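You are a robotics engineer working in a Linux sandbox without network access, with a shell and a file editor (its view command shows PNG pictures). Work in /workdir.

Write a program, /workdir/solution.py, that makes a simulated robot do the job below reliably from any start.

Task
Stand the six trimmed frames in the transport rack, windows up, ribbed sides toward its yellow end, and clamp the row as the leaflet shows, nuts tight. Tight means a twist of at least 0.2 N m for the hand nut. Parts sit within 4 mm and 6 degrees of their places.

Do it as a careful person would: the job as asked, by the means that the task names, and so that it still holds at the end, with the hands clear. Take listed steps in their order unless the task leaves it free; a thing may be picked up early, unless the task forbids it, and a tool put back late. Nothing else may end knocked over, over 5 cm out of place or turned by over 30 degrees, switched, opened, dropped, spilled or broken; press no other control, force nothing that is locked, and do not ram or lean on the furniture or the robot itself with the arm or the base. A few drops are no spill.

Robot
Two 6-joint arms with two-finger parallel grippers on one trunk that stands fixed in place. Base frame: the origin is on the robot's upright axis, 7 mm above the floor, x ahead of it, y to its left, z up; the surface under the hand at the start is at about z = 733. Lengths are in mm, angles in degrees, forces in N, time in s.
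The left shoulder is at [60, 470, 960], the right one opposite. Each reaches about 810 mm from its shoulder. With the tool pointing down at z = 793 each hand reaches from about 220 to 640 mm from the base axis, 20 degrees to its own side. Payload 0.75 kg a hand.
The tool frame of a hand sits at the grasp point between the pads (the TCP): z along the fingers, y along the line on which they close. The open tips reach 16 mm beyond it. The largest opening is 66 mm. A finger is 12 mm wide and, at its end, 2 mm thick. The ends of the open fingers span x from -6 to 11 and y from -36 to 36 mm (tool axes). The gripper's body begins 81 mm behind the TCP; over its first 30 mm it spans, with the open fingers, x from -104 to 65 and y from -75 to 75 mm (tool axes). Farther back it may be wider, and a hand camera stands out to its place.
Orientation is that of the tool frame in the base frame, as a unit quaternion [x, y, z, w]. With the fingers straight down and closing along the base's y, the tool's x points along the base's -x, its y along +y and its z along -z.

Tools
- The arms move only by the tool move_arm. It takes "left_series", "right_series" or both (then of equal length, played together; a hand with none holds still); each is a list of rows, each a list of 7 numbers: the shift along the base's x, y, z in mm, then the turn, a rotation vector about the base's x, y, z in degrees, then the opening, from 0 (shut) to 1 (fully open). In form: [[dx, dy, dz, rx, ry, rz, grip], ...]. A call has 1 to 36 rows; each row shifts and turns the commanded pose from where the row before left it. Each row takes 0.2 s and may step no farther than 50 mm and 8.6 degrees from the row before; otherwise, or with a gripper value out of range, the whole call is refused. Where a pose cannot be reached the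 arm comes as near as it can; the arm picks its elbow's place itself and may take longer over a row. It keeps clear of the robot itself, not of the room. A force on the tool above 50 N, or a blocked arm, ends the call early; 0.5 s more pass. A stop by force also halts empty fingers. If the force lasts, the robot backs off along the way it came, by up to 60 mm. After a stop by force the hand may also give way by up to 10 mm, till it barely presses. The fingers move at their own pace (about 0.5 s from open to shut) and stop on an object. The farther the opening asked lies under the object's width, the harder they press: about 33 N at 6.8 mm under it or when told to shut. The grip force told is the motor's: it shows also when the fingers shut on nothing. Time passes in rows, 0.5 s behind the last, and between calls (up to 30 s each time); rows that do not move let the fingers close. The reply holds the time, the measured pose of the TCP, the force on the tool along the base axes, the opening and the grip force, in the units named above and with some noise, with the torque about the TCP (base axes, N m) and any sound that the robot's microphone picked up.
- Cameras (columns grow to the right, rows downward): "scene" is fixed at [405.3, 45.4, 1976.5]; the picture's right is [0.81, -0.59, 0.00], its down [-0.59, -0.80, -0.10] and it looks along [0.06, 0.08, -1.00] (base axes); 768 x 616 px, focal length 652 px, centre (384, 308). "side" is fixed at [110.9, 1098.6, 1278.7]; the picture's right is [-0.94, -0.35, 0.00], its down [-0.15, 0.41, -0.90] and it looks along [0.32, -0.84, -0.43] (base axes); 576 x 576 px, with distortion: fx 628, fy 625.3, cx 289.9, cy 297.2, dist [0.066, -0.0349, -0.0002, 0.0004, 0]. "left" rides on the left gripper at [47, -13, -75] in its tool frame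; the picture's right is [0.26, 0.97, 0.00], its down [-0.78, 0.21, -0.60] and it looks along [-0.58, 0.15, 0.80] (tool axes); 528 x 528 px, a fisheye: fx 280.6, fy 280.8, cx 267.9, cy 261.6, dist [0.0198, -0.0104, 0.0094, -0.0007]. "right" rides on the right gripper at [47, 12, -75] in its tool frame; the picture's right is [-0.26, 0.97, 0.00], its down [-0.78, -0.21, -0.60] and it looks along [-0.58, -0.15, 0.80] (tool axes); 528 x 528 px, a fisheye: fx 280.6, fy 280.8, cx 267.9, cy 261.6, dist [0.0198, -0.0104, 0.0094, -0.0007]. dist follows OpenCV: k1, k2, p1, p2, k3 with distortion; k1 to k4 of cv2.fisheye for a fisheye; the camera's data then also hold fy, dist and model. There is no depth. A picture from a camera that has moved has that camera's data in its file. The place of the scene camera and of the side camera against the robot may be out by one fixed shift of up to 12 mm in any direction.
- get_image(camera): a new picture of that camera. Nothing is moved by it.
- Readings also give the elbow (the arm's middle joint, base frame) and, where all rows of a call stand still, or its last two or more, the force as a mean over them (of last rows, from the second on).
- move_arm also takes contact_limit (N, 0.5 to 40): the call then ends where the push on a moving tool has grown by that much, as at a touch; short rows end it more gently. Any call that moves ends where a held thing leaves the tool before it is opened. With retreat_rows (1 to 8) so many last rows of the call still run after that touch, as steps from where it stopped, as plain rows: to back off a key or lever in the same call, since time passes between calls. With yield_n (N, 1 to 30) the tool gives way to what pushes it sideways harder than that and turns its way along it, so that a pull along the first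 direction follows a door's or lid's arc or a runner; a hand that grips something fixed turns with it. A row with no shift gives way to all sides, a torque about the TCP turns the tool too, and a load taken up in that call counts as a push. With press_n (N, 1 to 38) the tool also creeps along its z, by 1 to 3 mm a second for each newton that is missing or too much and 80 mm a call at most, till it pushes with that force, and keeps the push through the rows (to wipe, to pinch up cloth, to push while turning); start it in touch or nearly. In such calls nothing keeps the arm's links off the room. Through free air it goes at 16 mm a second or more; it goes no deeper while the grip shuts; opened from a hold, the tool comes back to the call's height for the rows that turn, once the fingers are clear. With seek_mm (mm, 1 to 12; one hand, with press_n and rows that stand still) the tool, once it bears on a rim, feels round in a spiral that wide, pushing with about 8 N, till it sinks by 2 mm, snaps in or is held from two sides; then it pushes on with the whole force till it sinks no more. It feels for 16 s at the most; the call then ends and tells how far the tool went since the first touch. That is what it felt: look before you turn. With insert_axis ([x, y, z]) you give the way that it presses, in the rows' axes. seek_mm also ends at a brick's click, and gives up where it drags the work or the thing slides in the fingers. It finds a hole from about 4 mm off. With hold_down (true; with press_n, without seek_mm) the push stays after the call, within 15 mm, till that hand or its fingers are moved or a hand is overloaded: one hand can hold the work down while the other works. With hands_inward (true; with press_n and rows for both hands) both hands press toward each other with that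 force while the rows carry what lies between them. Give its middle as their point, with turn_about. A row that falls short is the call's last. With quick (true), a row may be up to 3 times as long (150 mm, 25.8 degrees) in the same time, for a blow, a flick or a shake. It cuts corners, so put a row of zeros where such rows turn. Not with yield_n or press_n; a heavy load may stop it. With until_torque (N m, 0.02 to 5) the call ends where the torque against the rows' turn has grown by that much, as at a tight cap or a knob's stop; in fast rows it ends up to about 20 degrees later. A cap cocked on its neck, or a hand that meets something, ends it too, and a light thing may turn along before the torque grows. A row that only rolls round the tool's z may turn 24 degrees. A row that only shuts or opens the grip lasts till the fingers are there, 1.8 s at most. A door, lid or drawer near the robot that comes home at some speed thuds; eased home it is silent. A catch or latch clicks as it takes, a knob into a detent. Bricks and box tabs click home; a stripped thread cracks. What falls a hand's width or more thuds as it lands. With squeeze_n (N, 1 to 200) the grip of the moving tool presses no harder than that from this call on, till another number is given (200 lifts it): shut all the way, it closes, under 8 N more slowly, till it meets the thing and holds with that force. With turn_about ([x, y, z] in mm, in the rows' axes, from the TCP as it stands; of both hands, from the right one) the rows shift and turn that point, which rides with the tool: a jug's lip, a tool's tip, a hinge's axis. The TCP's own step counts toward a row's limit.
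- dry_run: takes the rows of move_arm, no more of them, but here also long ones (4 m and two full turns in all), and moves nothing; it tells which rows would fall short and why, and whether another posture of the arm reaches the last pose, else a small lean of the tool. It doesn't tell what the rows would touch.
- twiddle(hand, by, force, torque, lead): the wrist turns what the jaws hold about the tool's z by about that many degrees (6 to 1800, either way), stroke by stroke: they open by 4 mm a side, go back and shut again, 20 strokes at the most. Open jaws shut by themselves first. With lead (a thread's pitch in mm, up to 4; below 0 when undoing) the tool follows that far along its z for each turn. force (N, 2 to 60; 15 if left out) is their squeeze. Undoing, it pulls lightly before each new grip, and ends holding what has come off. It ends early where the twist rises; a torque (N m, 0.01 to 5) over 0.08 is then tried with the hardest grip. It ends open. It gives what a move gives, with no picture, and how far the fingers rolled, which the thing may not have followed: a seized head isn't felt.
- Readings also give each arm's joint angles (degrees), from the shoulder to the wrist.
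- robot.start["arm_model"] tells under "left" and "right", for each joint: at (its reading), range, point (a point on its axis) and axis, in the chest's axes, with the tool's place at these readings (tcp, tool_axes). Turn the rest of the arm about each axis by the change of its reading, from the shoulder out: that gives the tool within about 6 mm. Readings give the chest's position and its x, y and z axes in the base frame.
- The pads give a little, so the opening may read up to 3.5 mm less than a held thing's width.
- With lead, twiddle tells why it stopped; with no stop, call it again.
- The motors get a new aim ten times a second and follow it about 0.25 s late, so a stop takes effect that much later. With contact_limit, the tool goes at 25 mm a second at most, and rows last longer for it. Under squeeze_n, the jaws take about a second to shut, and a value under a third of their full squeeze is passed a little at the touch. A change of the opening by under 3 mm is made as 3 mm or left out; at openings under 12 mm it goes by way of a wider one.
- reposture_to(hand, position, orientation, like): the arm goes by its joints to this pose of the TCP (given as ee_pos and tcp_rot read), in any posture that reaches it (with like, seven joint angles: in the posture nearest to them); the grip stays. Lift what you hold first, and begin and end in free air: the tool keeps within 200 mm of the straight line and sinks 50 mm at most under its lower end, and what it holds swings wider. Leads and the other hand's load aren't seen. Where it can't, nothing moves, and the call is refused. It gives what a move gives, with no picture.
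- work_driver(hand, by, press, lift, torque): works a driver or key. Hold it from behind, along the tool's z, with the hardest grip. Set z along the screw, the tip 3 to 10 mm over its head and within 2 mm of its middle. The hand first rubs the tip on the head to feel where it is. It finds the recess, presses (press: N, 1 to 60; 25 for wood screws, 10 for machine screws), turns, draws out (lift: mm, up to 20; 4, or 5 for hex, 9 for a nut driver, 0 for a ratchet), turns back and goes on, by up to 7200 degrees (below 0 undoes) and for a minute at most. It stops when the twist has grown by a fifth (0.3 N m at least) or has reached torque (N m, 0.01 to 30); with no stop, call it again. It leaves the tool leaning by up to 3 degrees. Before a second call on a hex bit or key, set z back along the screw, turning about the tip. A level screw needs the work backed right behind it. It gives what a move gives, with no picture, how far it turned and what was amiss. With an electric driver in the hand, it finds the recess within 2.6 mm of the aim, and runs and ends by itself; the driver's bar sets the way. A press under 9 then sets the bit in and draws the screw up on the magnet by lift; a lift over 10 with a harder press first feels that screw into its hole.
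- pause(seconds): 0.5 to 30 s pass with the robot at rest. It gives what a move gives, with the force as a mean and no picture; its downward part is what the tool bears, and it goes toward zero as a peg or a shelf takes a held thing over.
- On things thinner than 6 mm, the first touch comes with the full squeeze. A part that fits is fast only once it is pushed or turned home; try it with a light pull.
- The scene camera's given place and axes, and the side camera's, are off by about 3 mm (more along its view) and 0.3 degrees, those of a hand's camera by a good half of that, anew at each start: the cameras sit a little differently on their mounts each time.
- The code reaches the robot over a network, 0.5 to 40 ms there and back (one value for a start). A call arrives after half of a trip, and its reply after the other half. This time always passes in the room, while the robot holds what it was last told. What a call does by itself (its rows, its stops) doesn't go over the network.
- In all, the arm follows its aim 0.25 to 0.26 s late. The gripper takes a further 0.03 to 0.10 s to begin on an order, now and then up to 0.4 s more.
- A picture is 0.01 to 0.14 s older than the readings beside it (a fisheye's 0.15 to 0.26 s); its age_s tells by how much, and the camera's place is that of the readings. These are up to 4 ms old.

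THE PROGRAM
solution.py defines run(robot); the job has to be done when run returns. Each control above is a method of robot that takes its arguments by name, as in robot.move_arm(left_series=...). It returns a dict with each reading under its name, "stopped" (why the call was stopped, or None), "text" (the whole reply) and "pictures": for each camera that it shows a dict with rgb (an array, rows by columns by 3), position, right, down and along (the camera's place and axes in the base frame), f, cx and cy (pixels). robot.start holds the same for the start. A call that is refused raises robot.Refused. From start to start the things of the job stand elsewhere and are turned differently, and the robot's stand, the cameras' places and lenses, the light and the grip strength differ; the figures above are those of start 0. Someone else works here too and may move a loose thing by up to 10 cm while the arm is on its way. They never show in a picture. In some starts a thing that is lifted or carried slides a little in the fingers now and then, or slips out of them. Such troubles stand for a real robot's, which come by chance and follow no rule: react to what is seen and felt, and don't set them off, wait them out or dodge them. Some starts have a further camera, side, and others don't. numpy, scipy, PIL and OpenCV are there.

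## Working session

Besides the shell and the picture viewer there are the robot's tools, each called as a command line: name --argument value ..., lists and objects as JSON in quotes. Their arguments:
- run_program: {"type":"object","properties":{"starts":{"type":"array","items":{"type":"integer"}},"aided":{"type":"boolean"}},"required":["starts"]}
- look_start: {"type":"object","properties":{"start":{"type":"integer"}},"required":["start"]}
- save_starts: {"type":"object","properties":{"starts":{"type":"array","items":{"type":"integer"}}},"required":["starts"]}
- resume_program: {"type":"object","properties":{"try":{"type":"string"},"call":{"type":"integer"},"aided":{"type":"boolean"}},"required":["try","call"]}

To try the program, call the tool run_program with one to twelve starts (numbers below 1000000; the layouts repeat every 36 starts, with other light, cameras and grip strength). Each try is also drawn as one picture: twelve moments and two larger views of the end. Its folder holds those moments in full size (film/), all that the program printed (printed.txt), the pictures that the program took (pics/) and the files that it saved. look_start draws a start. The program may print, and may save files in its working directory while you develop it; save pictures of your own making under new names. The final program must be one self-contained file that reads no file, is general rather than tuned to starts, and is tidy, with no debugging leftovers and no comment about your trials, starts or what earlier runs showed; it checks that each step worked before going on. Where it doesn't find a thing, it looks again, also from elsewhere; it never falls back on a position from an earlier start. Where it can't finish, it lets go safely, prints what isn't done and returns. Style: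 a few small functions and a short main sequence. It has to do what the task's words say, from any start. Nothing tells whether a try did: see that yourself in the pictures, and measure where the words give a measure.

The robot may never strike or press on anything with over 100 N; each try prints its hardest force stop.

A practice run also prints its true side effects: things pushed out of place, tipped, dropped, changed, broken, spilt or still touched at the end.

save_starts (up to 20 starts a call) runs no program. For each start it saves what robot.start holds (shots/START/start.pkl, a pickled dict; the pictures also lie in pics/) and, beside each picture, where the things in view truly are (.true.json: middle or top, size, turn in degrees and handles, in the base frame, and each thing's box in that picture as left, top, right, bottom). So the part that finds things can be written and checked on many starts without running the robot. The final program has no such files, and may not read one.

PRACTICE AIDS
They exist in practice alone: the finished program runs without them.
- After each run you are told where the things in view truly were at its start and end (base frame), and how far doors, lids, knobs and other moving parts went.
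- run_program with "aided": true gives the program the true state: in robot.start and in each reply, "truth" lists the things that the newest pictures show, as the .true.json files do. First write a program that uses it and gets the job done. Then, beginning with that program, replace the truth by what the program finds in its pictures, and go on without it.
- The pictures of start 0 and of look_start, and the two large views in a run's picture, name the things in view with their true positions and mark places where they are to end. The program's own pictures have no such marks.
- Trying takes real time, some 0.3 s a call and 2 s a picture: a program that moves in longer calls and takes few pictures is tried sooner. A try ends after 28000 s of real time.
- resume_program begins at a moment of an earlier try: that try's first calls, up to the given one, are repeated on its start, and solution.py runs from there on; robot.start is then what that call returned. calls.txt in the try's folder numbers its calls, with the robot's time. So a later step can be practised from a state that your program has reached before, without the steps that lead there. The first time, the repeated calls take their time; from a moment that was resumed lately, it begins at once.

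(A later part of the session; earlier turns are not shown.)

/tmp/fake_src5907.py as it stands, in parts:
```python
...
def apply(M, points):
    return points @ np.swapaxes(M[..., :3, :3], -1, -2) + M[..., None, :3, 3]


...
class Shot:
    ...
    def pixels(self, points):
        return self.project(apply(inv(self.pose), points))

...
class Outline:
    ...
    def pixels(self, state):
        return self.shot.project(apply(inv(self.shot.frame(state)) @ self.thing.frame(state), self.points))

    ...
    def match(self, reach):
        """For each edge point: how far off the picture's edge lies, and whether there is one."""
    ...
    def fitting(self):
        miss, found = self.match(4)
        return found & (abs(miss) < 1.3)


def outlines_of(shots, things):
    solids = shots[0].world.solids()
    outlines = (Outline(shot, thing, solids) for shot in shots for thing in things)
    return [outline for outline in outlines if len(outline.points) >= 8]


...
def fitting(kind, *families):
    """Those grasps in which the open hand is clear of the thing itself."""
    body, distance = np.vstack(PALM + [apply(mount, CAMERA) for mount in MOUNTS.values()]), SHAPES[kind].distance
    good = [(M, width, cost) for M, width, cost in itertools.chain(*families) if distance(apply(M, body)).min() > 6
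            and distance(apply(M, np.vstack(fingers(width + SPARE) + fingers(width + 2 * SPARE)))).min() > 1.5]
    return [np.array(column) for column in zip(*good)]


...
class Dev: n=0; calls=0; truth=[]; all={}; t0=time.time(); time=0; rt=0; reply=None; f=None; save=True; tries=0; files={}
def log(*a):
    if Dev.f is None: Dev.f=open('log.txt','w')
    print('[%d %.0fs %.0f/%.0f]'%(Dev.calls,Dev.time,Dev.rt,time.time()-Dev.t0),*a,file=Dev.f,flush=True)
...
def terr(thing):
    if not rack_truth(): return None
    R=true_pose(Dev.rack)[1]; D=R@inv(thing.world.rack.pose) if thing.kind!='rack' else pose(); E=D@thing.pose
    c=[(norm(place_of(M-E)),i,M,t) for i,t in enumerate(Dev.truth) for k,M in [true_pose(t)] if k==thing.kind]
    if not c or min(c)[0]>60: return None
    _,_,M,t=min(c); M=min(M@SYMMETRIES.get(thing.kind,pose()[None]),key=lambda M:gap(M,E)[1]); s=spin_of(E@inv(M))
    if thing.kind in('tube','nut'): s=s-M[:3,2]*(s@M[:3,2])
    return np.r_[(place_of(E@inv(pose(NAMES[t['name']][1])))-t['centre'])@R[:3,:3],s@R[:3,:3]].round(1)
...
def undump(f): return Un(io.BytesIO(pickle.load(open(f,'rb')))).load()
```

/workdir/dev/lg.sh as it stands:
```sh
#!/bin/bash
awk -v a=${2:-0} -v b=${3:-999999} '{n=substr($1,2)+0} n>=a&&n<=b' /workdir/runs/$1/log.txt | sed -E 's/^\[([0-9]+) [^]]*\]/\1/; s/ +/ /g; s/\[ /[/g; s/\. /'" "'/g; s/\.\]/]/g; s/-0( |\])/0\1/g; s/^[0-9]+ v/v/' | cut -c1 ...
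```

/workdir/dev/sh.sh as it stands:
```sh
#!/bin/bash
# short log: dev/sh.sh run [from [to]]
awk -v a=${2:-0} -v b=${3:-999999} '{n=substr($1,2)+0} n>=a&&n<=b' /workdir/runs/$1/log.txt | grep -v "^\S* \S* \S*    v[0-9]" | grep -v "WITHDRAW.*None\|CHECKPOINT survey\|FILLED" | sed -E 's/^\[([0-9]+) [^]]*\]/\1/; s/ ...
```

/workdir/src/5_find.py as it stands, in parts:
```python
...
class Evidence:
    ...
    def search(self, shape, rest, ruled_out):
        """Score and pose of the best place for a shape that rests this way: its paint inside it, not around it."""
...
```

run_program --starts '[9,0,2,5,1,7,11,29]' --aided true

```text
start 9: the program ran to its end; ended at 2572 s after 1274 calls; force stops 0; side effects: none; picture: runs/026_start9/film.png
truly, at the start (base frame, mm): transport rack middle [487.0, 42.0, 840.0], turned -81.0 degrees; trimmed frame middle [422.0, 261.0, 820.0], turned 12.0 degrees; trimmed frame middle [493.0, 387.0, 820.0], turned -169.0 degrees; trimmed frame middle [406.0, 431.0, 820.0], turned 11.0 degrees; trimmed frame middle [468.0, 539.0, 820.0], turned -148.0 degrees; trimmed frame middle [401.0, -287.0, 763.0], turned -76.0 degrees; trimmed frame middle [683.0, -267.0, 763.0], turned 179.0 degrees; foam pad middle [304.0, 118.0, 790.0], turned 14.0 degrees; spacer tube middle [230.0, 462.0, 833.0], turned -92.0 degrees; foam pad middle [362.0, -74.0, 790.0], turned 6.0 degrees; spacer tube middle [228.0, 402.0, 833.0], turned -92.0 degrees; hold-down bar middle [271.0, 16.0, 753.0], turned -80.0 degrees; hand nut middle [222.0, 283.0, 753.0], turned 9.0 degrees; hand nut middle [330.0, 343.0, 753.0], turned -173.0 degrees; peg board middle [229.0, 432.0, 765.0], turned -92.0 degrees
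truly, at the end (base frame, mm): transport rack middle [501.0, 68.0, 840.0], turned -92.0 degrees; trimmed frame middle [498.0, 172.0, 833.0], turned -2.0 degrees; trimmed frame middle [496.0, 130.0, 833.0], turned -2.0 degrees; trimmed frame middle [494.0, 88.0, 833.0], turned -2.0 degrees; trimmed frame middle [492.0, 46.0, 833.0], turned -2.0 degrees; trimmed frame middle [490.0, 4.0, 833.0], turned -2.0 degrees; trimmed frame middle [488.0, -38.0, 833.0], turned -2.0 degrees; foam pad middle [506.0, 206.0, 803.0], turned 88.0 degrees; spacer tube middle [494.0, -99.0, 836.0], turned -81.0 degrees; foam pad middle [493.0, -71.0, 803.0], turned -93.0 degrees; spacer tube middle [508.0, 236.0, 836.0], turned -115.0 degrees; hold-down bar middle [501.0, 68.0, 916.0], turned -92.0 degrees; hand nut middle [494.0, -100.0, 940.0], turned 14.0 degrees; hand nut middle [507.0, 236.0, 932.0], turned -147.0 degrees; red knob middle [212.0, 880.0, 755.0], turned -79.0 degrees; white cog middle [318.0, 907.0, 755.0], turned 101.0 degrees
Trouble: a nut is not where it should be
Trouble: a nut does not come tight
Trouble: the right arm has no room at its goal
Trouble: the right arm has no room at its goal
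Traceback (most recent call last):
  File "solution.py", line 1640, in run
    _run(robot)
    ~~~~^^^^^^^
  File "solution.py", line 1505, in run
    look_around(world)
    ~~~~~~~~~~~^^^^^^^
  File "solution.py", line 1595, in g
    if before: before(*a,**k)
               ~~~~~~^^^^^^^^
  File "solution.py", line 1624, in limit
    if Dev.looks>int(open('/workdir/dev/looks.txt').read()): raise RuntimeError('too many troubles')
                                                             ^^^^^^^^^^^^^^^^^^^^^^^^^^^^^^^^^^^^^^^
RuntimeError: too many troubles

start 0: the program ran to its end; ended at 1522 s after 785 calls; force stops 0; side effects: none; picture: runs/026_start0/film.png
truly, at the start (base frame, mm): transport rack middle [503.0, 78.0, 828.0], turned -92.0 degrees; trimmed frame middle [507.0, 354.0, 808.0], turned -6.0 degrees; trimmed frame middle [461.0, 425.0, 808.0], turned 177.0 degrees; trimmed frame middle [478.0, 510.0, 808.0], turned -3.0 degrees; trimmed frame middle [521.0, 621.0, 808.0], turned 157.0 degrees; trimmed frame middle [366.0, -274.0, 751.0], turned 96.0 degrees; trimmed frame middle [642.0, -257.0, 751.0], turned -22.0 degrees; foam pad middle [362.0, 228.0, 778.0], turned -1.0 degrees; spacer tube middle [319.0, 591.0, 821.0], turned -88.0 degrees; foam pad middle [367.0, 23.0, 778.0], turned 1.0 degrees; spacer tube middle [321.0, 531.0, 821.0], turned -88.0 degrees; hold-down bar middle [306.0, 116.0, 741.0], turned -85.0 degrees; hand nut middle [283.0, 351.0, 741.0], turned -136.0 degrees; hand nut middle [312.0, 415.0, 741.0], turned 14.0 degrees; peg board middle [320.0, 561.0, 753.0], turned -88.0 degrees; leaflet middle [782.0, 247.0, 866.0], turned -93.0 degrees
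truly, at the end (base frame, mm): transport rack middle [503.0, 78.0, 828.0], turned -92.0 degrees; trimmed frame middle [500.0, 183.0, 821.0], turned -2.0 degrees; trimmed frame middle [499.0, 140.0, 821.0], turned -2.0 degrees; trimmed frame middle [496.0, 98.0, 821.0], turned -2.0 degrees; trimmed frame middle [497.0, 56.0, 821.0], turned -1.0 degrees; trimmed frame middle [494.0, -28.0, 821.0], turned -2.0 degrees; trimmed frame middle [495.0, 14.0, 821.0], turned -2.0 degrees; foam pad middle [507.0, 217.0, 791.0], turned 88.0 degrees; spacer tube middle [319.0, 591.0, 821.0], turned -88.0 degrees; foam pad middle [306.0, 21.0, 759.0], turned 168.0 degrees; spacer tube middle [321.0, 531.0, 821.0], turned -88.0 degrees; hold-down bar middle [306.0, 116.0, 741.0], turned -85.0 degrees; hand nut middle [283.0, 351.0, 741.0], turned -136.0 degrees; hand nut middle [312.0, 415.0, 741.0], turned 14.0 degrees; peg board middle [320.0, 561.0, 753.0], turned -88.0 degrees; spacer block middle [499.0, -713.0, 759.0], turned -89.0 degrees
Trouble: a frame is not where it should be
Trouble: a frame is not where it should be
Trouble: a pad is not where it should be
Trouble: a pad is not to be seen
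Traceback (most recent call last):
  File "solution.py", line 1640, in run
    _run(robot)
    ~~~~^^^^^^^
  File "solution.py", line 1505, in run
    look_around(world)
    ~~~~~~~~~~~^^^^^^^
  File "solution.py", line 1595, in g
    if before: before(*a,**k)
               ~~~~~~^^^^^^^^
  File "solution.py", line 1624, in limit
    if Dev.looks>int(open('/workdir/dev/looks.txt').read()): raise RuntimeError('too many troubles')
                                                             ^^^^^^^^^^^^^^^^^^^^^^^^^^^^^^^^^^^^^^^
RuntimeError: too many troubles

start 2: the program ran to its end; ended at 2930 s after 1532 calls; force stops 0; side effects: none; picture: runs/026_start2/film.png
truly, at the start (base frame, mm): transport rack middle [578.0, -31.0, 843.0], turned -91.0 degrees; trimmed frame middle [556.0, 228.0, 823.0], turned -9.0 degrees; trimmed frame middle [574.0, 309.0, 823.0], turned 178.0 degrees; trimmed frame middle [557.0, 376.0, 823.0], turned -5.0 degrees; trimmed frame middle [655.0, 468.0, 823.0], turned -176.0 degrees; trimmed frame middle [426.0, -354.0, 766.0], turned -84.0 degrees; trimmed frame middle [654.0, -419.0, 766.0], turned -168.0 degrees; foam pad middle [414.0, 172.0, 793.0], turned -5.0 degrees; spacer tube middle [368.0, 407.0, 837.0], turned -89.0 degrees; foam pad middle [426.0, -113.0, 793.0], turned -4.0 degrees; spacer tube middle [369.0, 347.0, 837.0], turned -89.0 degrees; hold-down bar middle [338.0, -8.0, 756.0], turned -97.0 degrees; hand nut middle [348.0, 264.0, 756.0], turned -101.0 degrees; hand nut middle [452.0, 455.0, 756.0], turned -87.0 degrees; peg board middle [368.0, 377.0, 768.0], turned -89.0 degrees
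truly, at the end (base frame, mm): transport rack middle [578.0, -30.0, 843.0], turned -91.0 degrees; trimmed frame middle [574.0, 75.0, 836.0], turned -1.0 degrees; trimmed frame middle [573.0, 33.0, 836.0], turned -1.0 degrees; trimmed frame middle [571.0, -9.0, 836.0], turned -2.0 degrees; trimmed frame middle [572.0, -51.0, 836.0], turned -1.0 degrees; trimmed frame middle [571.0, -93.0, 836.0], turned -1.0 degrees; trimmed frame middle [570.0, -135.0, 836.0], turned -1.0 degrees; foam pad middle [582.0, 108.0, 806.0], turned 89.0 degrees; spacer tube middle [573.0, -198.0, 840.0], turned 24.0 degrees; foam pad middle [575.0, -169.0, 806.0], turned -91.0 degrees; spacer tube middle [583.0, 137.0, 840.0], turned -104.0 degrees; hold-down bar middle [603.0, -37.0, 926.0], turned 90.0 degrees; hand nut middle [348.0, 264.0, 756.0], turned -101.0 degrees; hand nut middle [452.0, 455.0, 756.0], turned -87.0 degrees
Trouble: a frame does not go in
Trouble: stopped in row 6 (right hand): the held thing left the tool; the commanded pose is now the measured one
Trouble: the right arm does not reach that far
Trouble: a bar is not to be seen
Traceback (most recent call last):
  File "solution.py", line 1640, in run
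    _run(robot)
    ~~~~^^^^^^^
  File "solution.py", line 1505, in run
    look_around(world)
    ~~~~~~~~~~~^^^^^^^
  File "solution.py", line 1595, in g
    if before: before(*a,**k)
               ~~~~~~^^^^^^^^
  File "solution.py", line 1624, in limit
    if Dev.looks>int(open('/workdir/dev/looks.txt').read()): raise RuntimeError('too many troubles')
                                                             ^^^^^^^^^^^^^^^^^^^^^^^^^^^^^^^^^^^^^^^
RuntimeError: too many troubles

start 5: the program ran to its end; ended at 2807 s after 1423 calls; force stops 0; side effects: none; picture: runs/026_start5/film.png
truly, at the start (base frame, mm): transport rack middle [512.0, -42.0, 840.0], turned -90.0 degrees; trimmed frame middle [566.0, 200.0, 820.0], turned 8.0 degrees; trimmed frame middle [541.0, 278.0, 820.0], turned 177.0 degrees; trimmed frame middle [528.0, 356.0, 820.0], turned -2.0 degrees; trimmed frame middle [533.0, 421.0, 820.0], turned 176.0 degrees; trimmed frame middle [321.0, -434.0, 763.0], turned -96.0 degrees; trimmed frame middle [596.0, -381.0, 763.0], turned -140.0 degrees; foam pad middle [370.0, 109.0, 790.0], turned -2.0 degrees; spacer tube middle [359.0, 315.0, 833.0], turned -97.0 degrees; foam pad middle [352.0, -93.0, 790.0], turned -10.0 degrees; spacer tube middle [351.0, 255.0, 833.0], turned -97.0 degrees; hold-down bar middle [290.0, -24.0, 753.0], turned -95.0 degrees; hand nut middle [346.0, 449.0, 753.0], turned 49.0 degrees; hand nut middle [445.0, 521.0, 753.0], turned -84.0 degrees; peg board middle [355.0, 285.0, 765.0], turned -97.0 degrees
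truly, at the end (base frame, mm): transport rack middle [509.0, -41.0, 840.0], turned -90.0 degrees; trimmed frame middle [503.0, 64.0, 833.0], turned 1.0 degrees; trimmed frame middle [503.0, 21.0, 833.0], turned 1.0 degrees; trimmed frame middle [503.0, -21.0, 833.0], turned 0.0 degrees; trimmed frame middle [504.0, -63.0, 833.0], turned 0.0 degrees; trimmed frame middle [504.0, -147.0, 833.0], turned 0.0 degrees; trimmed frame middle [504.0, -105.0, 833.0], turned 0.0 degrees; foam pad middle [509.0, 97.0, 803.0], turned 90.0 degrees; spacer tube middle [511.0, -209.0, 836.0], turned -84.0 degrees; foam pad middle [512.0, -179.0, 803.0], turned -90.0 degrees; spacer tube middle [509.0, 127.0, 836.0], turned -96.0 degrees; hold-down bar middle [509.0, -40.0, 916.0], turned -89.0 degrees; hand nut middle [508.0, 127.0, 940.0], turned -1.0 degrees; hand nut middle [511.0, -209.0, 940.0], turned -167.0 degrees; spacer block middle [420.0, -868.0, 771.0], turned -94.0 degrees; red knob middle [465.0, 831.0, 755.0], turned -94.0 degrees
Trouble: the left arm has no room at its goal
Trouble: the left arm has no room at its goal
Trouble: the left arm has no room at its goal
Trouble: the left arm has no room at its goal
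Traceback (most recent call last):
  File "solution.py", line 1640, in run
    _run(robot)
    ~~~~^^^^^^^
  File "solution.py", line 1505, in run
    look_around(world)
    ~~~~~~~~~~~^^^^^^^
  File "solution.py", line 1595, in g
    if before: before(*a,**k)
               ~~~~~~^^^^^^^^
  File "solution.py", line 1624, in limit
    if Dev.looks>int(open('/workdir/dev/looks.txt').read()): raise RuntimeError('too many troubles')
                                                             ^^^^^^^^^^^^^^^^^^^^^^^^^^^^^^^^^^^^^^^
RuntimeError: too many troubles

start 1: the program ran to its end; ended at 2852 s after 1396 calls; force stops 0; side effects: none; picture: runs/026_start1/film.png
truly, at the start (base frame, mm): transport rack middle [516.0, 12.0, 832.0], turned -74.0 degrees; trimmed frame middle [480.0, 289.0, 812.0], turned 4.0 degrees; trimmed frame middle [438.0, 353.0, 812.0], turned -168.0 degrees; trimmed frame middle [414.0, 426.0, 812.0], turned 12.0 degrees; trimmed frame middle [428.0, 511.0, 812.0], turned -174.0 degrees; trimmed frame middle [405.0, -390.0, 755.0], turned 99.0 degrees; trimmed frame middle [677.0, -321.0, 755.0], turned -160.0 degrees; foam pad middle [280.0, 139.0, 782.0], turned 12.0 degrees; spacer tube middle [230.0, 444.0, 826.0], turned -59.0 degrees; foam pad middle [338.0, -49.0, 782.0], turned -4.0 degrees; spacer tube middle [261.0, 393.0, 826.0], turned -59.0 degrees; hold-down bar middle [244.0, 37.0, 745.0], turned -83.0 degrees; hand nut middle [218.0, 254.0, 745.0], turned 105.0 degrees; hand nut middle [342.0, 239.0, 745.0], turned 112.0 degrees; peg board middle [245.0, 419.0, 757.0], turned -59.0 degrees; leaflet middle [750.0, 84.0, 870.0], turned -83.0 degrees
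truly, at the end (base frame, mm): transport rack middle [511.0, 11.0, 832.0], turned -76.0 degrees; trimmed frame middle [480.0, 111.0, 825.0], turned 14.0 degrees; trimmed frame middle [490.0, 70.0, 825.0], turned 14.0 degrees; trimmed frame middle [500.0, 29.0, 825.0], turned 14.0 degrees; trimmed frame middle [510.0, -11.0, 825.0], turned 14.0 degrees; trimmed frame middle [529.0, -93.0, 825.0], turned 14.0 degrees; trimmed frame middle [520.0, -52.0, 825.0], turned 14.0 degrees; foam pad middle [476.0, 145.0, 795.0], turned 104.0 degrees; spacer tube middle [552.0, -152.0, 829.0], turned 60.0 degrees; foam pad middle [545.0, -123.0, 795.0], turned -76.0 degrees; spacer tube middle [470.0, 174.0, 829.0], turned -63.0 degrees; hold-down bar middle [511.0, 11.0, 909.0], turned 104.0 degrees; hand nut middle [552.0, -152.0, 925.0], turned 88.0 degrees; hand nut middle [470.0, 173.0, 925.0], turned -136.0 degrees; peg board middle [244.0, 420.0, 757.0], turned -59.0 degrees
Trouble: a frame is not where it should be
The row is clamped.

start 7: the program ran to its end; ended at 3304 s after 1710 calls; force stops 0; side effects: none; picture: runs/026_start7/film.png
truly, at the start (base frame, mm): transport rack middle [570.0, -23.0, 831.0], turned -99.0 degrees; trimmed frame middle [558.0, 209.0, 811.0], turned -11.0 degrees; trimmed frame middle [613.0, 275.0, 811.0], turned 170.0 degrees; trimmed frame middle [664.0, 332.0, 811.0], turned -6.0 degrees; trimmed frame middle [644.0, 412.0, 811.0], turned 161.0 degrees; trimmed frame middle [326.0, -382.0, 754.0], turned 91.0 degrees; trimmed frame middle [575.0, -379.0, 754.0], turned 11.0 degrees; foam pad middle [401.0, 101.0, 781.0], turned -3.0 degrees; spacer tube middle [394.0, 369.0, 824.0], turned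 -98.0 degrees; foam pad middle [409.0, -116.0, 781.0], turned -15.0 degrees; spacer tube middle [385.0, 310.0, 824.0], turned -98.0 degrees; hold-down bar middle [322.0, -20.0, 744.0], turned 77.0 degrees; hand nut middle [464.0, 356.0, 744.0], turned 158.0 degrees; hand nut middle [348.0, 224.0, 744.0], turned 120.0 degrees; red knob middle [524.0, 825.0, 746.0], turned -97.0 degrees; white cog middle [634.0, 817.0, 746.0], turned -97.0 degrees
truly, at the end (base frame, mm): transport rack middle [570.0, -23.0, 831.0], turned -99.0 degrees; trimmed frame middle [580.0, 82.0, 824.0], turned -8.0 degrees; trimmed frame middle [574.0, 40.0, 824.0], turned -9.0 degrees; trimmed frame middle [568.0, -1.0, 824.0], turned -8.0 degrees; trimmed frame middle [389.0, -441.0, 811.0], turned 52.0 degrees; trimmed frame middle [555.0, -84.0, 824.0], turned -9.0 degrees; trimmed frame middle [561.0, -43.0, 824.0], turned -9.0 degrees; foam pad middle [401.0, 101.0, 781.0], turned -3.0 degrees; spacer tube middle [394.0, 369.0, 824.0], turned -98.0 degrees; foam pad middle [409.0, -116.0, 781.0], turned -15.0 degrees; spacer tube middle [385.0, 310.0, 824.0], turned -98.0 degrees; hold-down bar middle [322.0, -20.0, 744.0], turned 77.0 degrees; hand nut middle [464.0, 356.0, 744.0], turned 158.0 degrees; hand nut middle [348.0, 224.0, 744.0], turned 120.0 degrees; spacer block middle [401.0, -870.0, 762.0], turned -97.0 degrees
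Trouble: stopped in row 9 (left hand): the held thing left the tool; the commanded pose is now the measured one
Trouble: a frame does not go in
Trouble: a frame does not go in
Trouble: a frame does not go in
Traceback (most recent call last):
  File "solution.py", line 1640, in run
    _run(robot)
    ~~~~^^^^^^^
  File "solution.py", line 1505, in run
    look_around(world)
    ~~~~~~~~~~~^^^^^^^
  File "solution.py", line 1595, in g
    if before: before(*a,**k)
               ~~~~~~^^^^^^^^
  File "solution.py", line 1624, in limit
    if Dev.looks>int(open('/workdir/dev/looks.txt').read()): raise RuntimeError('too many troubles')
                                                             ^^^^^^^^^^^^^^^^^^^^^^^^^^^^^^^^^^^^^^^
RuntimeError: too many troubles

start 11: the program ran to its end; ended at 1903 s after 1022 calls; force stops 0; side effects: none; picture: runs/026_start11/film.png
truly, at the start (base frame, mm): transport rack middle [568.0, -122.0, 844.0], turned -76.0 degrees; trimmed frame middle [459.0, 90.0, 824.0], turned 14.0 degrees; trimmed frame middle [470.0, 169.0, 824.0], turned -162.0 degrees; trimmed frame middle [477.0, 245.0, 824.0], turned 14.0 degrees; trimmed frame middle [420.0, 350.0, 824.0], turned 171.0 degrees; trimmed frame middle [524.0, -511.0, 767.0], turned 12.0 degrees; trimmed frame middle [747.0, -400.0, 767.0], turned -76.0 degrees; foam pad middle [407.0, -68.0, 794.0], turned 23.0 degrees; spacer tube middle [242.0, 223.0, 838.0], turned -60.0 degrees; foam pad middle [448.0, -307.0, 794.0], turned 20.0 degrees; spacer tube middle [272.0, 171.0, 838.0], turned -60.0 degrees; hold-down bar middle [329.0, -199.0, 757.0], turned -74.0 degrees; hand nut middle [299.0, 60.0, 757.0], turned -155.0 degrees; hand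 nut middle [276.0, 325.0, 757.0], turned 108.0 degrees; peg board middle [257.0, 197.0, 769.0], turned -60.0 degrees; leaflet middle [774.0, 49.0, 882.0], turned -79.0 degrees
truly, at the end (base frame, mm): transport rack middle [568.0, -122.0, 844.0], turned -76.0 degrees; trimmed frame middle [536.0, -22.0, 837.0], turned 15.0 degrees; trimmed frame middle [546.0, -63.0, 837.0], turned 14.0 degrees; trimmed frame middle [557.0, -103.0, 837.0], turned 15.0 degrees; trimmed frame middle [567.0, -144.0, 837.0], turned 14.0 degrees; trimmed frame middle [588.0, -225.0, 837.0], turned 14.0 degrees; trimmed frame middle [578.0, -185.0, 837.0], turned 15.0 degrees; foam pad middle [534.0, 12.0, 807.0], turned 104.0 degrees; spacer tube middle [242.0, 223.0, 838.0], turned -60.0 degrees; foam pad middle [397.0, -448.0, 794.0], turned -16.0 degrees; spacer tube middle [272.0, 171.0, 838.0], turned -60.0 degrees; hold-down bar middle [329.0, -199.0, 757.0], turned -74.0 degrees; hand nut middle [299.0, 60.0, 757.0], turned -155.0 degrees; hand nut middle [276.0, 325.0, 757.0], turned 108.0 degrees; white cog middle [335.0, 708.0, 759.0], turned -77.0 degrees
truly, parts that move: brown sample box front wall turns from 90 (shut) to 0 (open) degrees: -0 at the start, -0 to -0 on the way, -0 at the end; brown sample box inner wall turns from 90 (shut) to 0 (open) degrees: -0 at the start, -0 to -0 on the way, -0 at the end
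Trouble: the right arm has no room at its goal
Trouble: the right arm has no room at its goal
Trouble: the right arm has no room at its goal
Trouble: the right arm has no room at its goal
Traceback (most recent call last):
  File "solution.py", line 1640, in run
    _run(robot)
    ~~~~^^^^^^^
  File "solution.py", line 1505, in run
    look_around(world)
    ~~~~~~~~~~~^^^^^^^
  File "solution.py", line 1595, in g
    if before: before(*a,**k)
               ~~~~~~^^^^^^^^
  File "solution.py", line 1624, in limit
    if Dev.looks>int(open('/workdir/dev/looks.txt').read()): raise RuntimeError('too many troubles')
                                                             ^^^^^^^^^^^^^^^^^^^^^^^^^^^^^^^^^^^^^^^
RuntimeError: too many troubles

start 29: the program ran to its end; ended at 560 s after 318 calls; force stops 0; side effects: none; picture: runs/026_start29/film.png
truly, at the start (base frame, mm): transport rack middle [491.0, 43.0, 836.0], turned -100.0 degrees; trimmed frame middle [551.0, 284.0, 816.0], turned -18.0 degrees; trimmed frame middle [579.0, 365.0, 816.0], turned 173.0 degrees; trimmed frame middle [573.0, 429.0, 816.0], turned -9.0 degrees; trimmed frame middle [603.0, 516.0, 816.0], turned 154.0 degrees; trimmed frame middle [312.0, -291.0, 759.0], turned -109.0 degrees; trimmed frame middle [668.0, -239.0, 759.0], turned 171.0 degrees; foam pad middle [369.0, 178.0, 786.0], turned -5.0 degrees; spacer tube middle [417.0, 519.0, 830.0], turned -116.0 degrees; foam pad middle [341.0, -21.0, 786.0], turned -8.0 degrees; spacer tube middle [391.0, 465.0, 830.0], turned -116.0 degrees; hold-down bar middle [293.0, 77.0, 749.0], turned -101.0 degrees; hand nut middle [672.0, 133.0, 749.0], turned -176.0 degrees; hand nut middle [354.0,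 334.0, 749.0], turned -56.0 degrees; peg board middle [404.0, 492.0, 761.0], turned -116.0 degrees
truly, at the end (base frame, mm): transport rack middle [492.0, 43.0, 836.0], turned -100.0 degrees; trimmed frame middle [505.0, 148.0, 829.0], turned -10.0 degrees; trimmed frame middle [579.0, 365.0, 816.0], turned 173.0 degrees; trimmed frame middle [573.0, 429.0, 816.0], turned -9.0 degrees; trimmed frame middle [603.0, 516.0, 816.0], turned 154.0 degrees; trimmed frame middle [312.0, -291.0, 759.0], turned -109.0 degrees; trimmed frame middle [668.0, -239.0, 759.0], turned 171.0 degrees; foam pad middle [369.0, 178.0, 786.0], turned -5.0 degrees; spacer tube middle [417.0, 519.0, 830.0], turned -116.0 degrees; foam pad middle [341.0, -21.0, 786.0], turned -8.0 degrees; spacer tube middle [391.0, 465.0, 830.0], turned -116.0 degrees; hold-down bar middle [293.0, 77.0, 749.0], turned -101.0 degrees; hand nut middle [698.0, 215.0, 749.0], turned -175.0 degrees; hand nut middle [354.0, 334.0, 749.0], turned -56.0 degrees; spacer block middle [347.0, -779.0, 767.0], turned -99.0 degrees; spacer block middle [441.0, -793.0, 767.0], turned -99.0 degrees
Trouble: a nut is not where it should be
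Trouble: the left arm finds no free way
Trouble: the left arm finds no free way
Trouble: the left arm finds no free way
Traceback (most recent call last):
  File "solution.py", line 1640, in run
    _run(robot)
    ~~~~^^^^^^^
  File "solution.py", line 1505, in run
    look_around(world)
    ~~~~~~~~~~~^^^^^^^
  File "solution.py", line 1595, in g
    if before: before(*a,**k)
               ~~~~~~^^^^^^^^
  File "solution.py", line 1624, in limit
    if Dev.looks>int(open('/workdir/dev/looks.txt').read()): raise RuntimeError('too many troubles')
                                                             ^^^^^^^^^^^^^^^^^^^^^^^^^^^^^^^^^^^^^^^
RuntimeError: too many troubles
```

```bash
cd /workdir; sed -i 's/ poke \/{printf "%s ",$3; p=1; next}/ poke \/{printf "%s ",$3; p=1; next} \/ try \/{printf "t%s ",$3; p=1; next} \/ twist \/{printf "T%s ",$3; p=1; next} \/ thread \/{printf "r%s ",$5; p=1; next}/' dev/sh.sh; cat > dev/ov.sh <<'EOF'
#!/bin/bash
# one line per seat
for r in "$@"; do echo "== $r"; python3 - $r <<'P'
import sys,re
o=''
for l in open('/workdir/runs/%s/log.txt'%sys.argv[1]):
    m=re.match(r'\[(\d+) (\d+)s \S+\] +(\S+) ?(.*)',l)
    if not m: continue
    n,t,k,r=m.groups(); w=r.split()
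    if k=='CHECKPOINT' and r!='survey': o+='|%s@%s '%(re.sub(r'\W','',w[0])[:2],n)
    elif k=='TAKE': o+=re.search('left|right',r)[0][0].upper()+' '
    elif k=='poke': o+='%.0f '%float(w[0])
    elif k=='thread': o+='r%.0f '%float(w[2])
    elif k=='stroke': o+='!' if w[1]=='True' else '.'
    elif k=='sits' and w[0]=='False': o+='NOSIT '
    elif k=='TROUBLE': o+='\n  %s TROUBLE %s\n'%(n,r.replace('; the commanded pose is now the measured one','').replace('assemble ',''))
    elif k=='END': o+='END %ss %s'%(t,r)
print(o)
P
done
EOF
chmod +x dev/ov.sh; dev/ov.sh 026_start{1,9,0,2,5,7,11,29}
```

```text
== 026_start1
|fr@55 L 2 |fr@109 L 1 |fr@163 L 13 1 |fr@235 L R 11 13 1 |fr@358 
  366 TROUBLE a frame is not where it should be @ fill fetch choose examine confirm
|fr@421 R R 2 |fr@522 R 2 |pa@570 L 1 |pa@621 R 7 0 |tu@696 L 0 |tu@751 L R 2 |ba@822 L 22 2 |nu@894 L 2 r10 -1 r3 |nu@965 L R 5 4 r8 4 r8 4 2 r1 |ti@1112 .
  1132 TROUBLE stopped in row 5 (left hand): the torque grew by the amount asked @ tighten turn_nut follow play
!...
  1167 TROUBLE stopped in row 3 (left hand): the torque grew by the amount asked @ tighten turn_nut follow play
!
  1176 TROUBLE stopped in row 14 (left hand): the torque grew by the amount asked @ tighten turn_nut follow play
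!
  1185 TROUBLE stopped in row 7 (left hand): the torque grew by the amount asked @ tighten turn_nut follow play
!|ti@1188 .
  1207 TROUBLE stopped in row 7 (right hand): the torque grew by the amount asked @ tighten turn_nut follow play
!.
  1224 TROUBLE stopped in row 5 (right hand): the torque grew by the amount asked @ tighten turn_nut follow play
!..
  1251 TROUBLE stopped in row 12 (right hand): the torque grew by the amount asked @ tighten turn_nut follow play
!.........
  1334 TROUBLE stopped in row 35 (right hand): the torque grew by the amount asked @ tighten turn_nut follow play
!.
  1351 TROUBLE stopped in row 3 (right hand): the torque grew by the amount asked @ tighten turn_nut follow play
!
  1360 TROUBLE stopped in row 18 (right hand): the held thing left the tool @ tighten turn_nut follow play
!|ti@1363 .
  1381 TROUBLE stopped in row 14 (left hand): the torque grew by the amount asked @ tighten turn_nut follow play
!
  1391 TROUBLE stopped in row 31 (left hand): the torque grew by the amount asked @ tighten turn_nut follow play
!END 2852s cpu 506
== 026_start9
|fr@55 L 1 |fr@108 L 4 |fr@154 L 4 |fr@205 L 2 |fr@257 R 1 |fr@305 R R 1 |pa@376 L -1 |pa@434 R -1 |tu@484 L 178 168 168 168 178 168 1 |tu@636 L R 169 2 |ba@719 L 2 |nu@769 L 1 r9 2 r8 2 r9 2 r8 -1 r0 |nu@885 
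  892 TROUBLE a nut is not where it should be @ fill fetch choose examine confirm
|nu@947 L R 0 r2 |ti@1016 ..
  1044 TROUBLE stopped in row 12 (left hand): the torque grew by the amount asked @ tighten turn_nut follow play
!....
  1085 TROUBLE stopped in row 35 (left hand): the held thing left the tool @ tighten turn_nut follow play
!..
  1117 TROUBLE a nut does not come tight @ tighten
|ti@1173 
  1184 TROUBLE stopped in row 12 (left hand): the held thing left the tool @ tighten turn_nut follow play
!
  1194 TROUBLE stopped in row 13 (left hand): the held thing left the tool @ tighten turn_nut follow play
!|ti@1197 
  1199 TROUBLE the right arm has no room at its goal @ tighten go travel route
|ti@1252 
  1261 TROUBLE stopped in row 14 (left hand): the held thing left the tool @ tighten turn_nut follow play
!
  1270 TROUBLE stopped in row 27 (left hand): the held thing left the tool @ tighten turn_nut follow play
!|ti@1273 
  1274 TROUBLE the right arm has no room at its goal @ tighten go travel route
END 2572s cpu 500
== 026_start0
|fr@55 L 1 |fr@105 L 13 0 |fr@177 L 1 |fr@229 L 1 
  279 TROUBLE a frame is not where it should be @ fill sits confirm
|fr@335 L L 
  389 TROUBLE a frame is not where it should be @ fill fetch take confirm
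|fr@443 L 13 1 |fr@513 R L 2 |fr@582 R 12 10 1 |pa@666 L -1 |pa@719 
  727 TROUBLE a pad is not where it should be @ fill fetch choose examine confirm

  783 TROUBLE a pad is not to be seen @ look_around
END 1522s cpu 431
== 026_start2
|fr@55 L 10 1 |fr@137 L R 1 |fr@213 L R 0 |fr@302 L R 2 |fr@375 R 1 |fr@430 R R 12 12 12 13 11 12 13 13 12 12 12 12 12 13 12 12 
  777 TROUBLE a frame does not go in @ fill insert
|fr@857 R 12 12 2 |pa@943 L L -2 |pa@1015 R -1 |tu@1069 L 168 168 178 168 168 1 |tu@1215 L R 169 179 178 2 |ba@1343 R 
  1365 TROUBLE stopped in row 6 (right hand): the held thing left the tool @ insert go travel follow play
|ba@1420 R R 
  1473 TROUBLE the right arm does not reach that far @ fill insert poke settle glide

  1474 TROUBLE the right arm does not reach that far @ withdraw glide

  1530 TROUBLE a bar is not to be seen @ look_around
END 2930s cpu 658
== 026_start5
|fr@55 L 1 |fr@106 L R 11 1 |fr@211 L 12 13 14 1 |fr@340 L R 2 |fr@410 R R 12 12 2 |fr@530 R 9 1 |pa@594 L L 1 |pa@664 R -0 |tu@715 L 2 |tu@776 L R 179 168 178 168 178 168 1 |ba@953 R 17 2 |nu@1024 L 1 r2 |nu@1073 L R 4 3 r9 4 r10 4 4 5 4 r7 2 r-0 |ti@1255 
  1257 TROUBLE the left arm has no room at its goal @ tighten go travel route
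|ti@1311 
  1312 TROUBLE the left arm has no room at its goal @ tighten go travel route
|ti@1366 
  1367 TROUBLE the left arm has no room at its goal @ tighten go travel route
|ti@1421 
  1422 TROUBLE the left arm has no room at its goal @ tighten go travel route
END 2808s cpu 620
== 026_start7
|fr@55 L 0 |fr@107 L R 1 |fr@191 L 
  214 TROUBLE stopped in row 9 (left hand): the held thing left the tool @ fetch take glide follow play
|fr@269 L 12 13 1 |fr@354 L R 11 14 14 13 13 15 13 14 13 13 13 12 13 13 12 13 
  739 TROUBLE a frame does not go in @ fill insert
|fr@822 R R 12 13 10 14 13 13 15 18 13 13 10 14 13 13 13 13 
  1180 TROUBLE a frame does not go in @ fill insert
|fr@1257 R 1 |fr@1310 R 1 |fr@1365 R 12 13 12 12 12 13 12 13 12 12 12 12 12 13 12 12 
  1683 TROUBLE a frame does not go in @ fill insert
END 3304s cpu 878
== 026_start11
|fr@55 R 2 |fr@98 L R 13 2 |fr@201 L R 1 |fr@296 L R 10 1 |fr@389 R L R 1 |fr@497 R R 13 1 |pa@604 L 2 |pa@660 R R R R 
  731 TROUBLE the right arm has no room at its goal @ fill insert go travel route
|pa@804 R 
  822 TROUBLE the right arm has no room at its goal @ fill insert go travel route
|pa@894 R 
  914 TROUBLE the right arm has no room at its goal @ fill insert go travel route
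|pa@985 R 
  1003 TROUBLE the right arm has no room at its goal @ fill insert go travel route
END 1903s cpu 381
== 026_start29
L 
  77 TROUBLE a nut is not where it should be @ clear_behind_rack take confirm
|fr@131 L 2 L 
  188 TROUBLE the left arm finds no free way @ take approach go travel route
L 
  253 TROUBLE the left arm finds no free way @ take approach go travel route
L 
  317 TROUBLE the left arm finds no free way @ take approach go travel route
END 560s cpu 228
```

```bash
cd /workdir; W=150 dev/lg.sh 026_start2 430 640; W=150 dev/lg.sh 026_start7 354 500;  W=150 dev/lg.sh 026_start7 1365 1440
```

```text
v0430_7 sits rr rack 0.74 moved 0.6 0.0 err [1.3 -0.7 -0.1 0 0 -0.7]
v0430_8 sits rr frame 0.77 moved 0.1 0.0 err [0.6 -0.1 0.1 -0.1 -0.6 0.7]
430 sits True [62.7 -1 88.1] true [62.1 -0.9 88 ] 90 90.0
430 FILLED frame cpu 168 mem 326
430 CHECKPOINT ('frame', 105.0)
438 try 99 0.55
v0438_9 examine rr frame 0.77 moved 0.9 0.2 err [-0.8 3.1 0 0 0 0.6]
438 EXCHANGE ('table', 5.6, [432.0, -448.0, 823.0], 'right at[0 68 -7] z[-0.2 1 0 ] y[0 0 -1] c2.1', 'right at[0 67 -10] z[0.5 0 -0.9] y[-0.1 1 0 ] c0
438 TAKE frame [645 -422 766] right at[0 68 -7] z[0.2 0 -1 ] y[-0.2 1 0 ] c2.1 [-3 57 54 3 59 -16]
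v0444_0 approach r frame 0.68 moved 0.4 0.1 err [-0.6 2.8 0 0 0 0.7]
v0450_1 take r frame 0.98 moved 1.3 0.2 err [-0.6 4 -0.8 -0.3 0.1 -0.1]
450 taken open 14.2 off [1.1 0.2 -0.7] [0.1 0.3 -0.3]
450 EXCHANGE ('table', 3.4, [433.0, -506.0, 823.0], 'right at[1 68 -6] z[0.3 1 0 ] y[0 0 -1] c0.0', 'right at[0 67 -10] z[0.4 -0.2 -0.9] y[0.5 0.9 0 ]
v0454_2 set_down r frame 0.96 moved 0.5 0.4 err [0.2 3.2 -0.2 0.2 -0.7 0.7]
459 TAKE frame [433 -506 823] right at[0 67 -10] z[0.4 -0.2 -0.9] y[0.5 0.9 0 ] c0.9 [4 -1 131 -33 28 57]
v0465_3 approach r frame 0.56 moved 4.0 0.2 err [2.2 4.4 0 0 0 0.8]
v0474_4 take r frame 0.83 moved 2.2 2.3 err [4.4 5 0.8 -0.6 -1.4 0.3]
474 taken open 16.2 off [2 -0.2 1.5] [-2.1 0.7 1 ]
474 INSERT right [39 41 62 -21 55 51]
v0489_5 insert llr frame 0.72 moved 2.8 0.4 err [2.1 0.6 0.3 -0.2 -2.2 0.3]
v0489_6 insert llr rack 0.77 moved 0.1 0.0 err [1.4 -0.5 0.1 0 0 -0.7]
495 poke 12.5 [-2 2.4]
v0508_7 insert llr frame 0.70+ moved 0.4 0.5 err [1.9 1.2 0.3 -0.7 -1.7 0.2]
v0508_8 insert llr rack 0.67++ moved 0.1 0.0 err [1.2 -0.7 0.1 0 0 -0.7]
517 poke 12.2 [-0.2 3.4]
v0527_9 insert llr frame 0.72 moved 0.8 0.5 err [2.2 1.9 -0.4 -0.6 -2 -0.1]
v0527_0 insert llr rack 0.68++ moved 0.3 0.0 err [1.5 -0.5 0.1 0 0 -0.7]
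536 poke 12.0 [-1.3 3.2]
v0547_1 insert llr frame 0.70 moved 2.6 1.4 err [1.9 -0.1 0.6 -1.4 -2.2 0.2]
v0547_2 insert llr rack 0.69++ moved 0.0 0.0 err [1.6 -0.5 0.1 0 0 -0.6]
556 poke 13.1 [-0.2 2.3]
v0567_3 insert llr frame 0.73 moved 1.0 0.6 err [1.9 0.6 -0.2 -0.6 -2.8 0.3]
v0567_4 insert llr rack 0.76 moved 0.1 0.1 err [1.6 -0.8 0.1 0 0 -0.7]
574 poke 11.2 [1.2 1.5]
v0585_5 insert llr frame 0.70 moved 0.5 0.4 err [2.4 1.3 -0.4 -0.3 -2 -0.3]
v0585_6 insert llr rack 0.65++ moved 0.1 0.0 err [1.4 -0.9 0.1 0 0 -0.7]
594 poke 12.1 [-2.6 2.9]
v0605_7 insert llr frame 0.74 moved 0.8 0.4 err [2.3 0.8 -0.1 -0.8 -2.4 0.4]
v0605_8 insert llr rack 0.70 moved 0.3 0.1 err [0.8 -1 0.1 0 0 -0.9]
613 poke 12.8 [-2.3 1.6]
v0624_9 insert llr frame 0.73 moved 0.7 0.6 err [1.9 0.9 0.2 -0.6 -2.1 0 ]
v0624_0 insert llr rack 0.70++ moved 0.1 0.1 err [0.8 -1.1 0.1 0 0 -0.8]
631 poke 12.6 [-0.8 3.5]
v0354_2 sits lr rack 0.72 moved 0.7 0.1 err [0.8 7.3 -1.3 0 0 0.5]
v0354_3 sits lr frame 0.68++ moved 0.2 0.4 err [0.7 -1.4 -0.6 0 -1.4 -0.5]
354 sits True [-19.8 0.4 87.4] true [-20.6 1.7 88 ] 90 91.0
354 FILLED frame cpu 162 mem 336
354 CHECKPOINT ('frame', 21.0)
362 try 140 0.66
362 try -57 0.25
v0362_4 examine ll frame 0.76 moved 1.3 0.3 err [-2 2.4 0 0 0 -0.5]
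362 EXCHANGE ('air', 3.9, [326.0, 56.0, 969.0], 'left at[25 67 -10] z[0.1 -0.7 -0.7] y[0.8 -0.4 0.5] c0.8', 'right at[-35 67 -10] z[0.6 0.5 -0.6] y[-0
362 TAKE frame [644 414 810] left at[25 67 -10] z[0.6 -0.2 -0.8] y[0.3 0.9 0 ] c0.8 [2 25 99 34 20 -45]
v0369_5 approach l frame 0.51 moved 0.3 0.0 err [-2.4 1.7 0 0 0 -0.4]
v0379_6 take ll frame 0.82 moved 0.2 0.1 err [-2.9 1.3 0 0 0 -0.3]
v0385_7 approach l frame 0.52 moved 0.2 0.0 err [-2.9 0.9 0 0 0 -0.3]
v0392_8 take l frame 0.70 moved 2.7 2.3 err [-5.4 1.2 0.4 0.1 2.1 -0.4]
392 taken open 16.3 off [-1 0.2 -0.4] [1.7 0.2 -1.6]
392 EXCHANGE ('air', 3.0, [304.0, 44.0, 965.0], 'left at[25 68 -10] z[0.2 -0.7 -0.7] y[0.9 -0.2 0.4] c0.0', 'right at[-35 67 -10] z[0.5 0.6 -0.7] y[-0
395 TAKE frame [305 44 964] right at[-35 67 -10] z[0.5 0.6 -0.7] y[-0.9 0.2 -0.5] c1.9 [74 6 102 -34 31 8]
v0400_9 approach r frame 0.69 moved 1.1 0.1 err [3 -0.3 4 3.1 1.1 -1.9]
v0409_0 take r frame 0.74 moved 4.0 2.3 err [-0.4 -1.1 5.2 2.8 3 -1.6]
409 taken open 16.7 off [-0.3 -3.6 -0.2] [-0.5 2 0.4]
409 INSERT right [52 54 44 -36 66 71]
v0427_1 insert llr frame 0.58++ moved 1.4 0.8 err [1 -3.2 3.3 -0.3 -2.8 -0.7]
v0427_2 insert llr rack 0.70 moved 0.4 0.0 err [0.3 6.9 -1.1 0 0 0.4]
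434 poke 10.6 [-4.3 -1.9]
v0447_3 insert llr frame 0.66++ moved 3.8 2.2 err [0.1 -1.6 1.2 1 -2 -1.1]
v0447_4 insert llr rack 0.73 moved 0.1 0.0 err [0.3 6.9 -1 0 0 0.3]
451 poke 14.4 [-1.1 2.6]
v0465_5 insert llr frame 0.58++ moved 1.5 1.4 err [1.6 -0.4 0.8 -1.1 -2.4 -0.8]
v0465_6 insert llr rack 0.79 moved 0.2 0.1 err [0.1 7.2 -0.9 0 0 0.4]
472 poke 13.5 [-0.9 2 ]
v0484_7 insert llr frame 0.58++ moved 1.4 0.9 err [1.6 0.8 0 -0.3 -2.3 -0.8]
v0484_8 insert llr rack 0.74 moved 0.1 0.1 err [-0.1 7.2 -0.9 0 0 0.3]
493 poke 12.9 [-1.6 0.5]
v1365_9 sits rl rack 0.68++ moved 0.6 0.0 err [-0.3 7 -0.8 0 0 0.4]
v1365_0 sits rl frame 0.71 moved 0.1 0.1 err [-0.1 -0.8 0.1 0 -0.2 -0.4]
1365 sits True [62.5 0.9 88.1] true [62.6 1.7 88 ] 90 90.0
1365 FILLED frame cpu 642 mem 336
1365 CHECKPOINT ('frame', 105.0)
1371 try 25 0.43
1371 try -47 0.26
v1371_1 examine rr frame 0.75 moved 0.9 0.0 err [-1 -4 0 0 0 0]
1371 TAKE frame [354 -517 810] right at[0 67 -10] z[0.5 0.1 -0.9] y[-0.3 1 0 ] c0.3 [-20 -14 147 41 27 -71]
v1377_2 approach r frame 0.56 moved 0.3 0.0 err [-0.7 -4.3 0 0 0 0 ]
v1383_3 take r frame 0.86 moved 2.1 2.2 err [1.2 -2.5 0.4 -0.2 -2.2 -0.1]
1383 taken open 16.3 off [2.2 -0.8 -0.6] [-1.4 -0.7 0.9]
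1383 INSERT right [43 42 62 -27 57 63]
v1397_4 insert llr frame 0.61++ moved 1.4 0.8 err [2.2 0.3 -0.3 1.2 -1.6 0 ]
v1397_5 insert llr rack 0.74 moved 0.1 0.0 err [-0.3 6.8 -0.9 0 0 0.4]
1404 poke 11.8 [-0.9 1.7]
v1415_6 insert llr frame 0.72 moved 2.6 1.1 err [1.3 -1.1 -0.2 -0.9 -1.1 -0.8]
v1415_7 insert llr rack 0.62++ moved 0.3 0.0 err [0.2 6.6 -0.9 0 0 0.4]
1420 poke 12.8 [-1.9 3 ]
v1432_8 insert llr frame 0.59++ moved 1.2 0.9 err [1.2 -0.8 -1.2 -0.7 -1.8 0 ]
v1432_9 insert llr rack 0.69++ moved 0.2 0.0 err [-0.1 6.3 -0.8 0 0 0.4]
1439 poke 11.5 [-3.3 1.6]
```

```bash
cd /workdir/dev; cat >> lib.py <<'EOF'
def rec(f):
    if not os.path.exists(f): r,n=f.split(':'); f=sorted(glob.glob(f'/workdir/runs/{r[:3]}_start{r[4:]}/v{n}*.rec'))[0]
    w,shots,thing,doubts,Dev.truth,Dev.rack,who=undump(f); return w,shots,thing,doubts,who
def zoom(shot,thing,size=620,gamma=.55,margin=25,dots=True):
    w=shot.world; P=shot.pixels(apply(thing.pose,thing.shape.points)).clip(0,528); c=(P.min(0)+P.max(0))/2; h=np.ptp(P,axis=0).max()/2+margin; k=size/2/h
    A=np.array([[k,0,size/2-k*c[0]],[0,k,size/2-k*c[1]]]); im=cv2.warpAffine((255*(shot.rgb[:,:,::-1]/255)**gamma).astype(np.uint8),A,(size,size),flags=cv2.INTER_CUBIC)
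    for o in outlines_of([shot],w.things) if dots else ():
        for p,ok in zip(o.pixels(w.state),o.fitting()):
            x,y=np.round(A@[*p,1]).astype(int)
            if 1<x<size and 1<y<size: im[y-1:y+2,x-1:x+2]=((0,255,255) if ok else (255,0,255) if thing.kind=='nut' else (0,0,255)) if o.thing is thing else ((255,255,0) if ok else (255,0,128))
    m=cv2.warpAffine(shot.clear,A,(size,size)); im[cv2.morphologyEx(m,cv2.MORPH_GRADIENT,np.ones((2,2)))>0]=(255,128,0)
    return im
def sheet(rows,f='/tmp/m.png'):
    n=max(map(len,rows)); cv2.imwrite(f,np.vstack([np.hstack(r+[0*r[0]]*(n-len(r))) for r in rows]))
EOF
cat > rv.py <<'EOF'
exec(open('/workdir/dev/lib.py').read())
rows=[]
for f in sys.argv[1:]:
    w,shots,t,doubts,who=rec(f); e0=terr(t); fit=_spot(shots,t,doubts); print(f,who,t.kind,'%.2f'%fit,e0,terr(t))
    rows.append([zoom(s,t,int(os.environ.get('S',620))) for s in shots])
if os.environ.get('C'): a=sum(rows,[]); c=int(os.environ['C']); rows=[a[i:i+c] for i in range(0,len(a),c)]
sheet(rows)
EOF
python3 rv.py 026_2:0527 026_7:0465; python3 -c "
exec(open('lib.py').read())
rec('026_2:0527'); print([t for t in Dev.truth if 'frame' in t['name']][-2:])"
```

```text
026_2:0527 ['insert'] rack 0.68 [ 1.3 -0.6  0.1  0.  -0.  -0.7] [ 1.6 -0.4  0.1  0.  -0.  -0.7]
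026_7:0465 ['insert'] frame 0.56 [ 1.8  0.8  1.7 -0.2 -2.3 -1.8] [ 1.6 -0.2  0.8 -1.  -2.4 -0.8]
[{'name': 'trimmed frame', 'centre': [569.0, -93.0, 836.0], 'size': [190.0, 150.0, 36.0], 'yaw': -1.0, 'tilt': 90, 'foot_top_z': [761.0, 911.0]}, {'name': 'trimmed frame', 'centre': [566.0, -136.0, 853.0], 'size': [190.0, 150.0, 36.0], 'yaw': -1.0, 'tilt': 92, 'foot_top_z': [777.0, 930.0]}]
```

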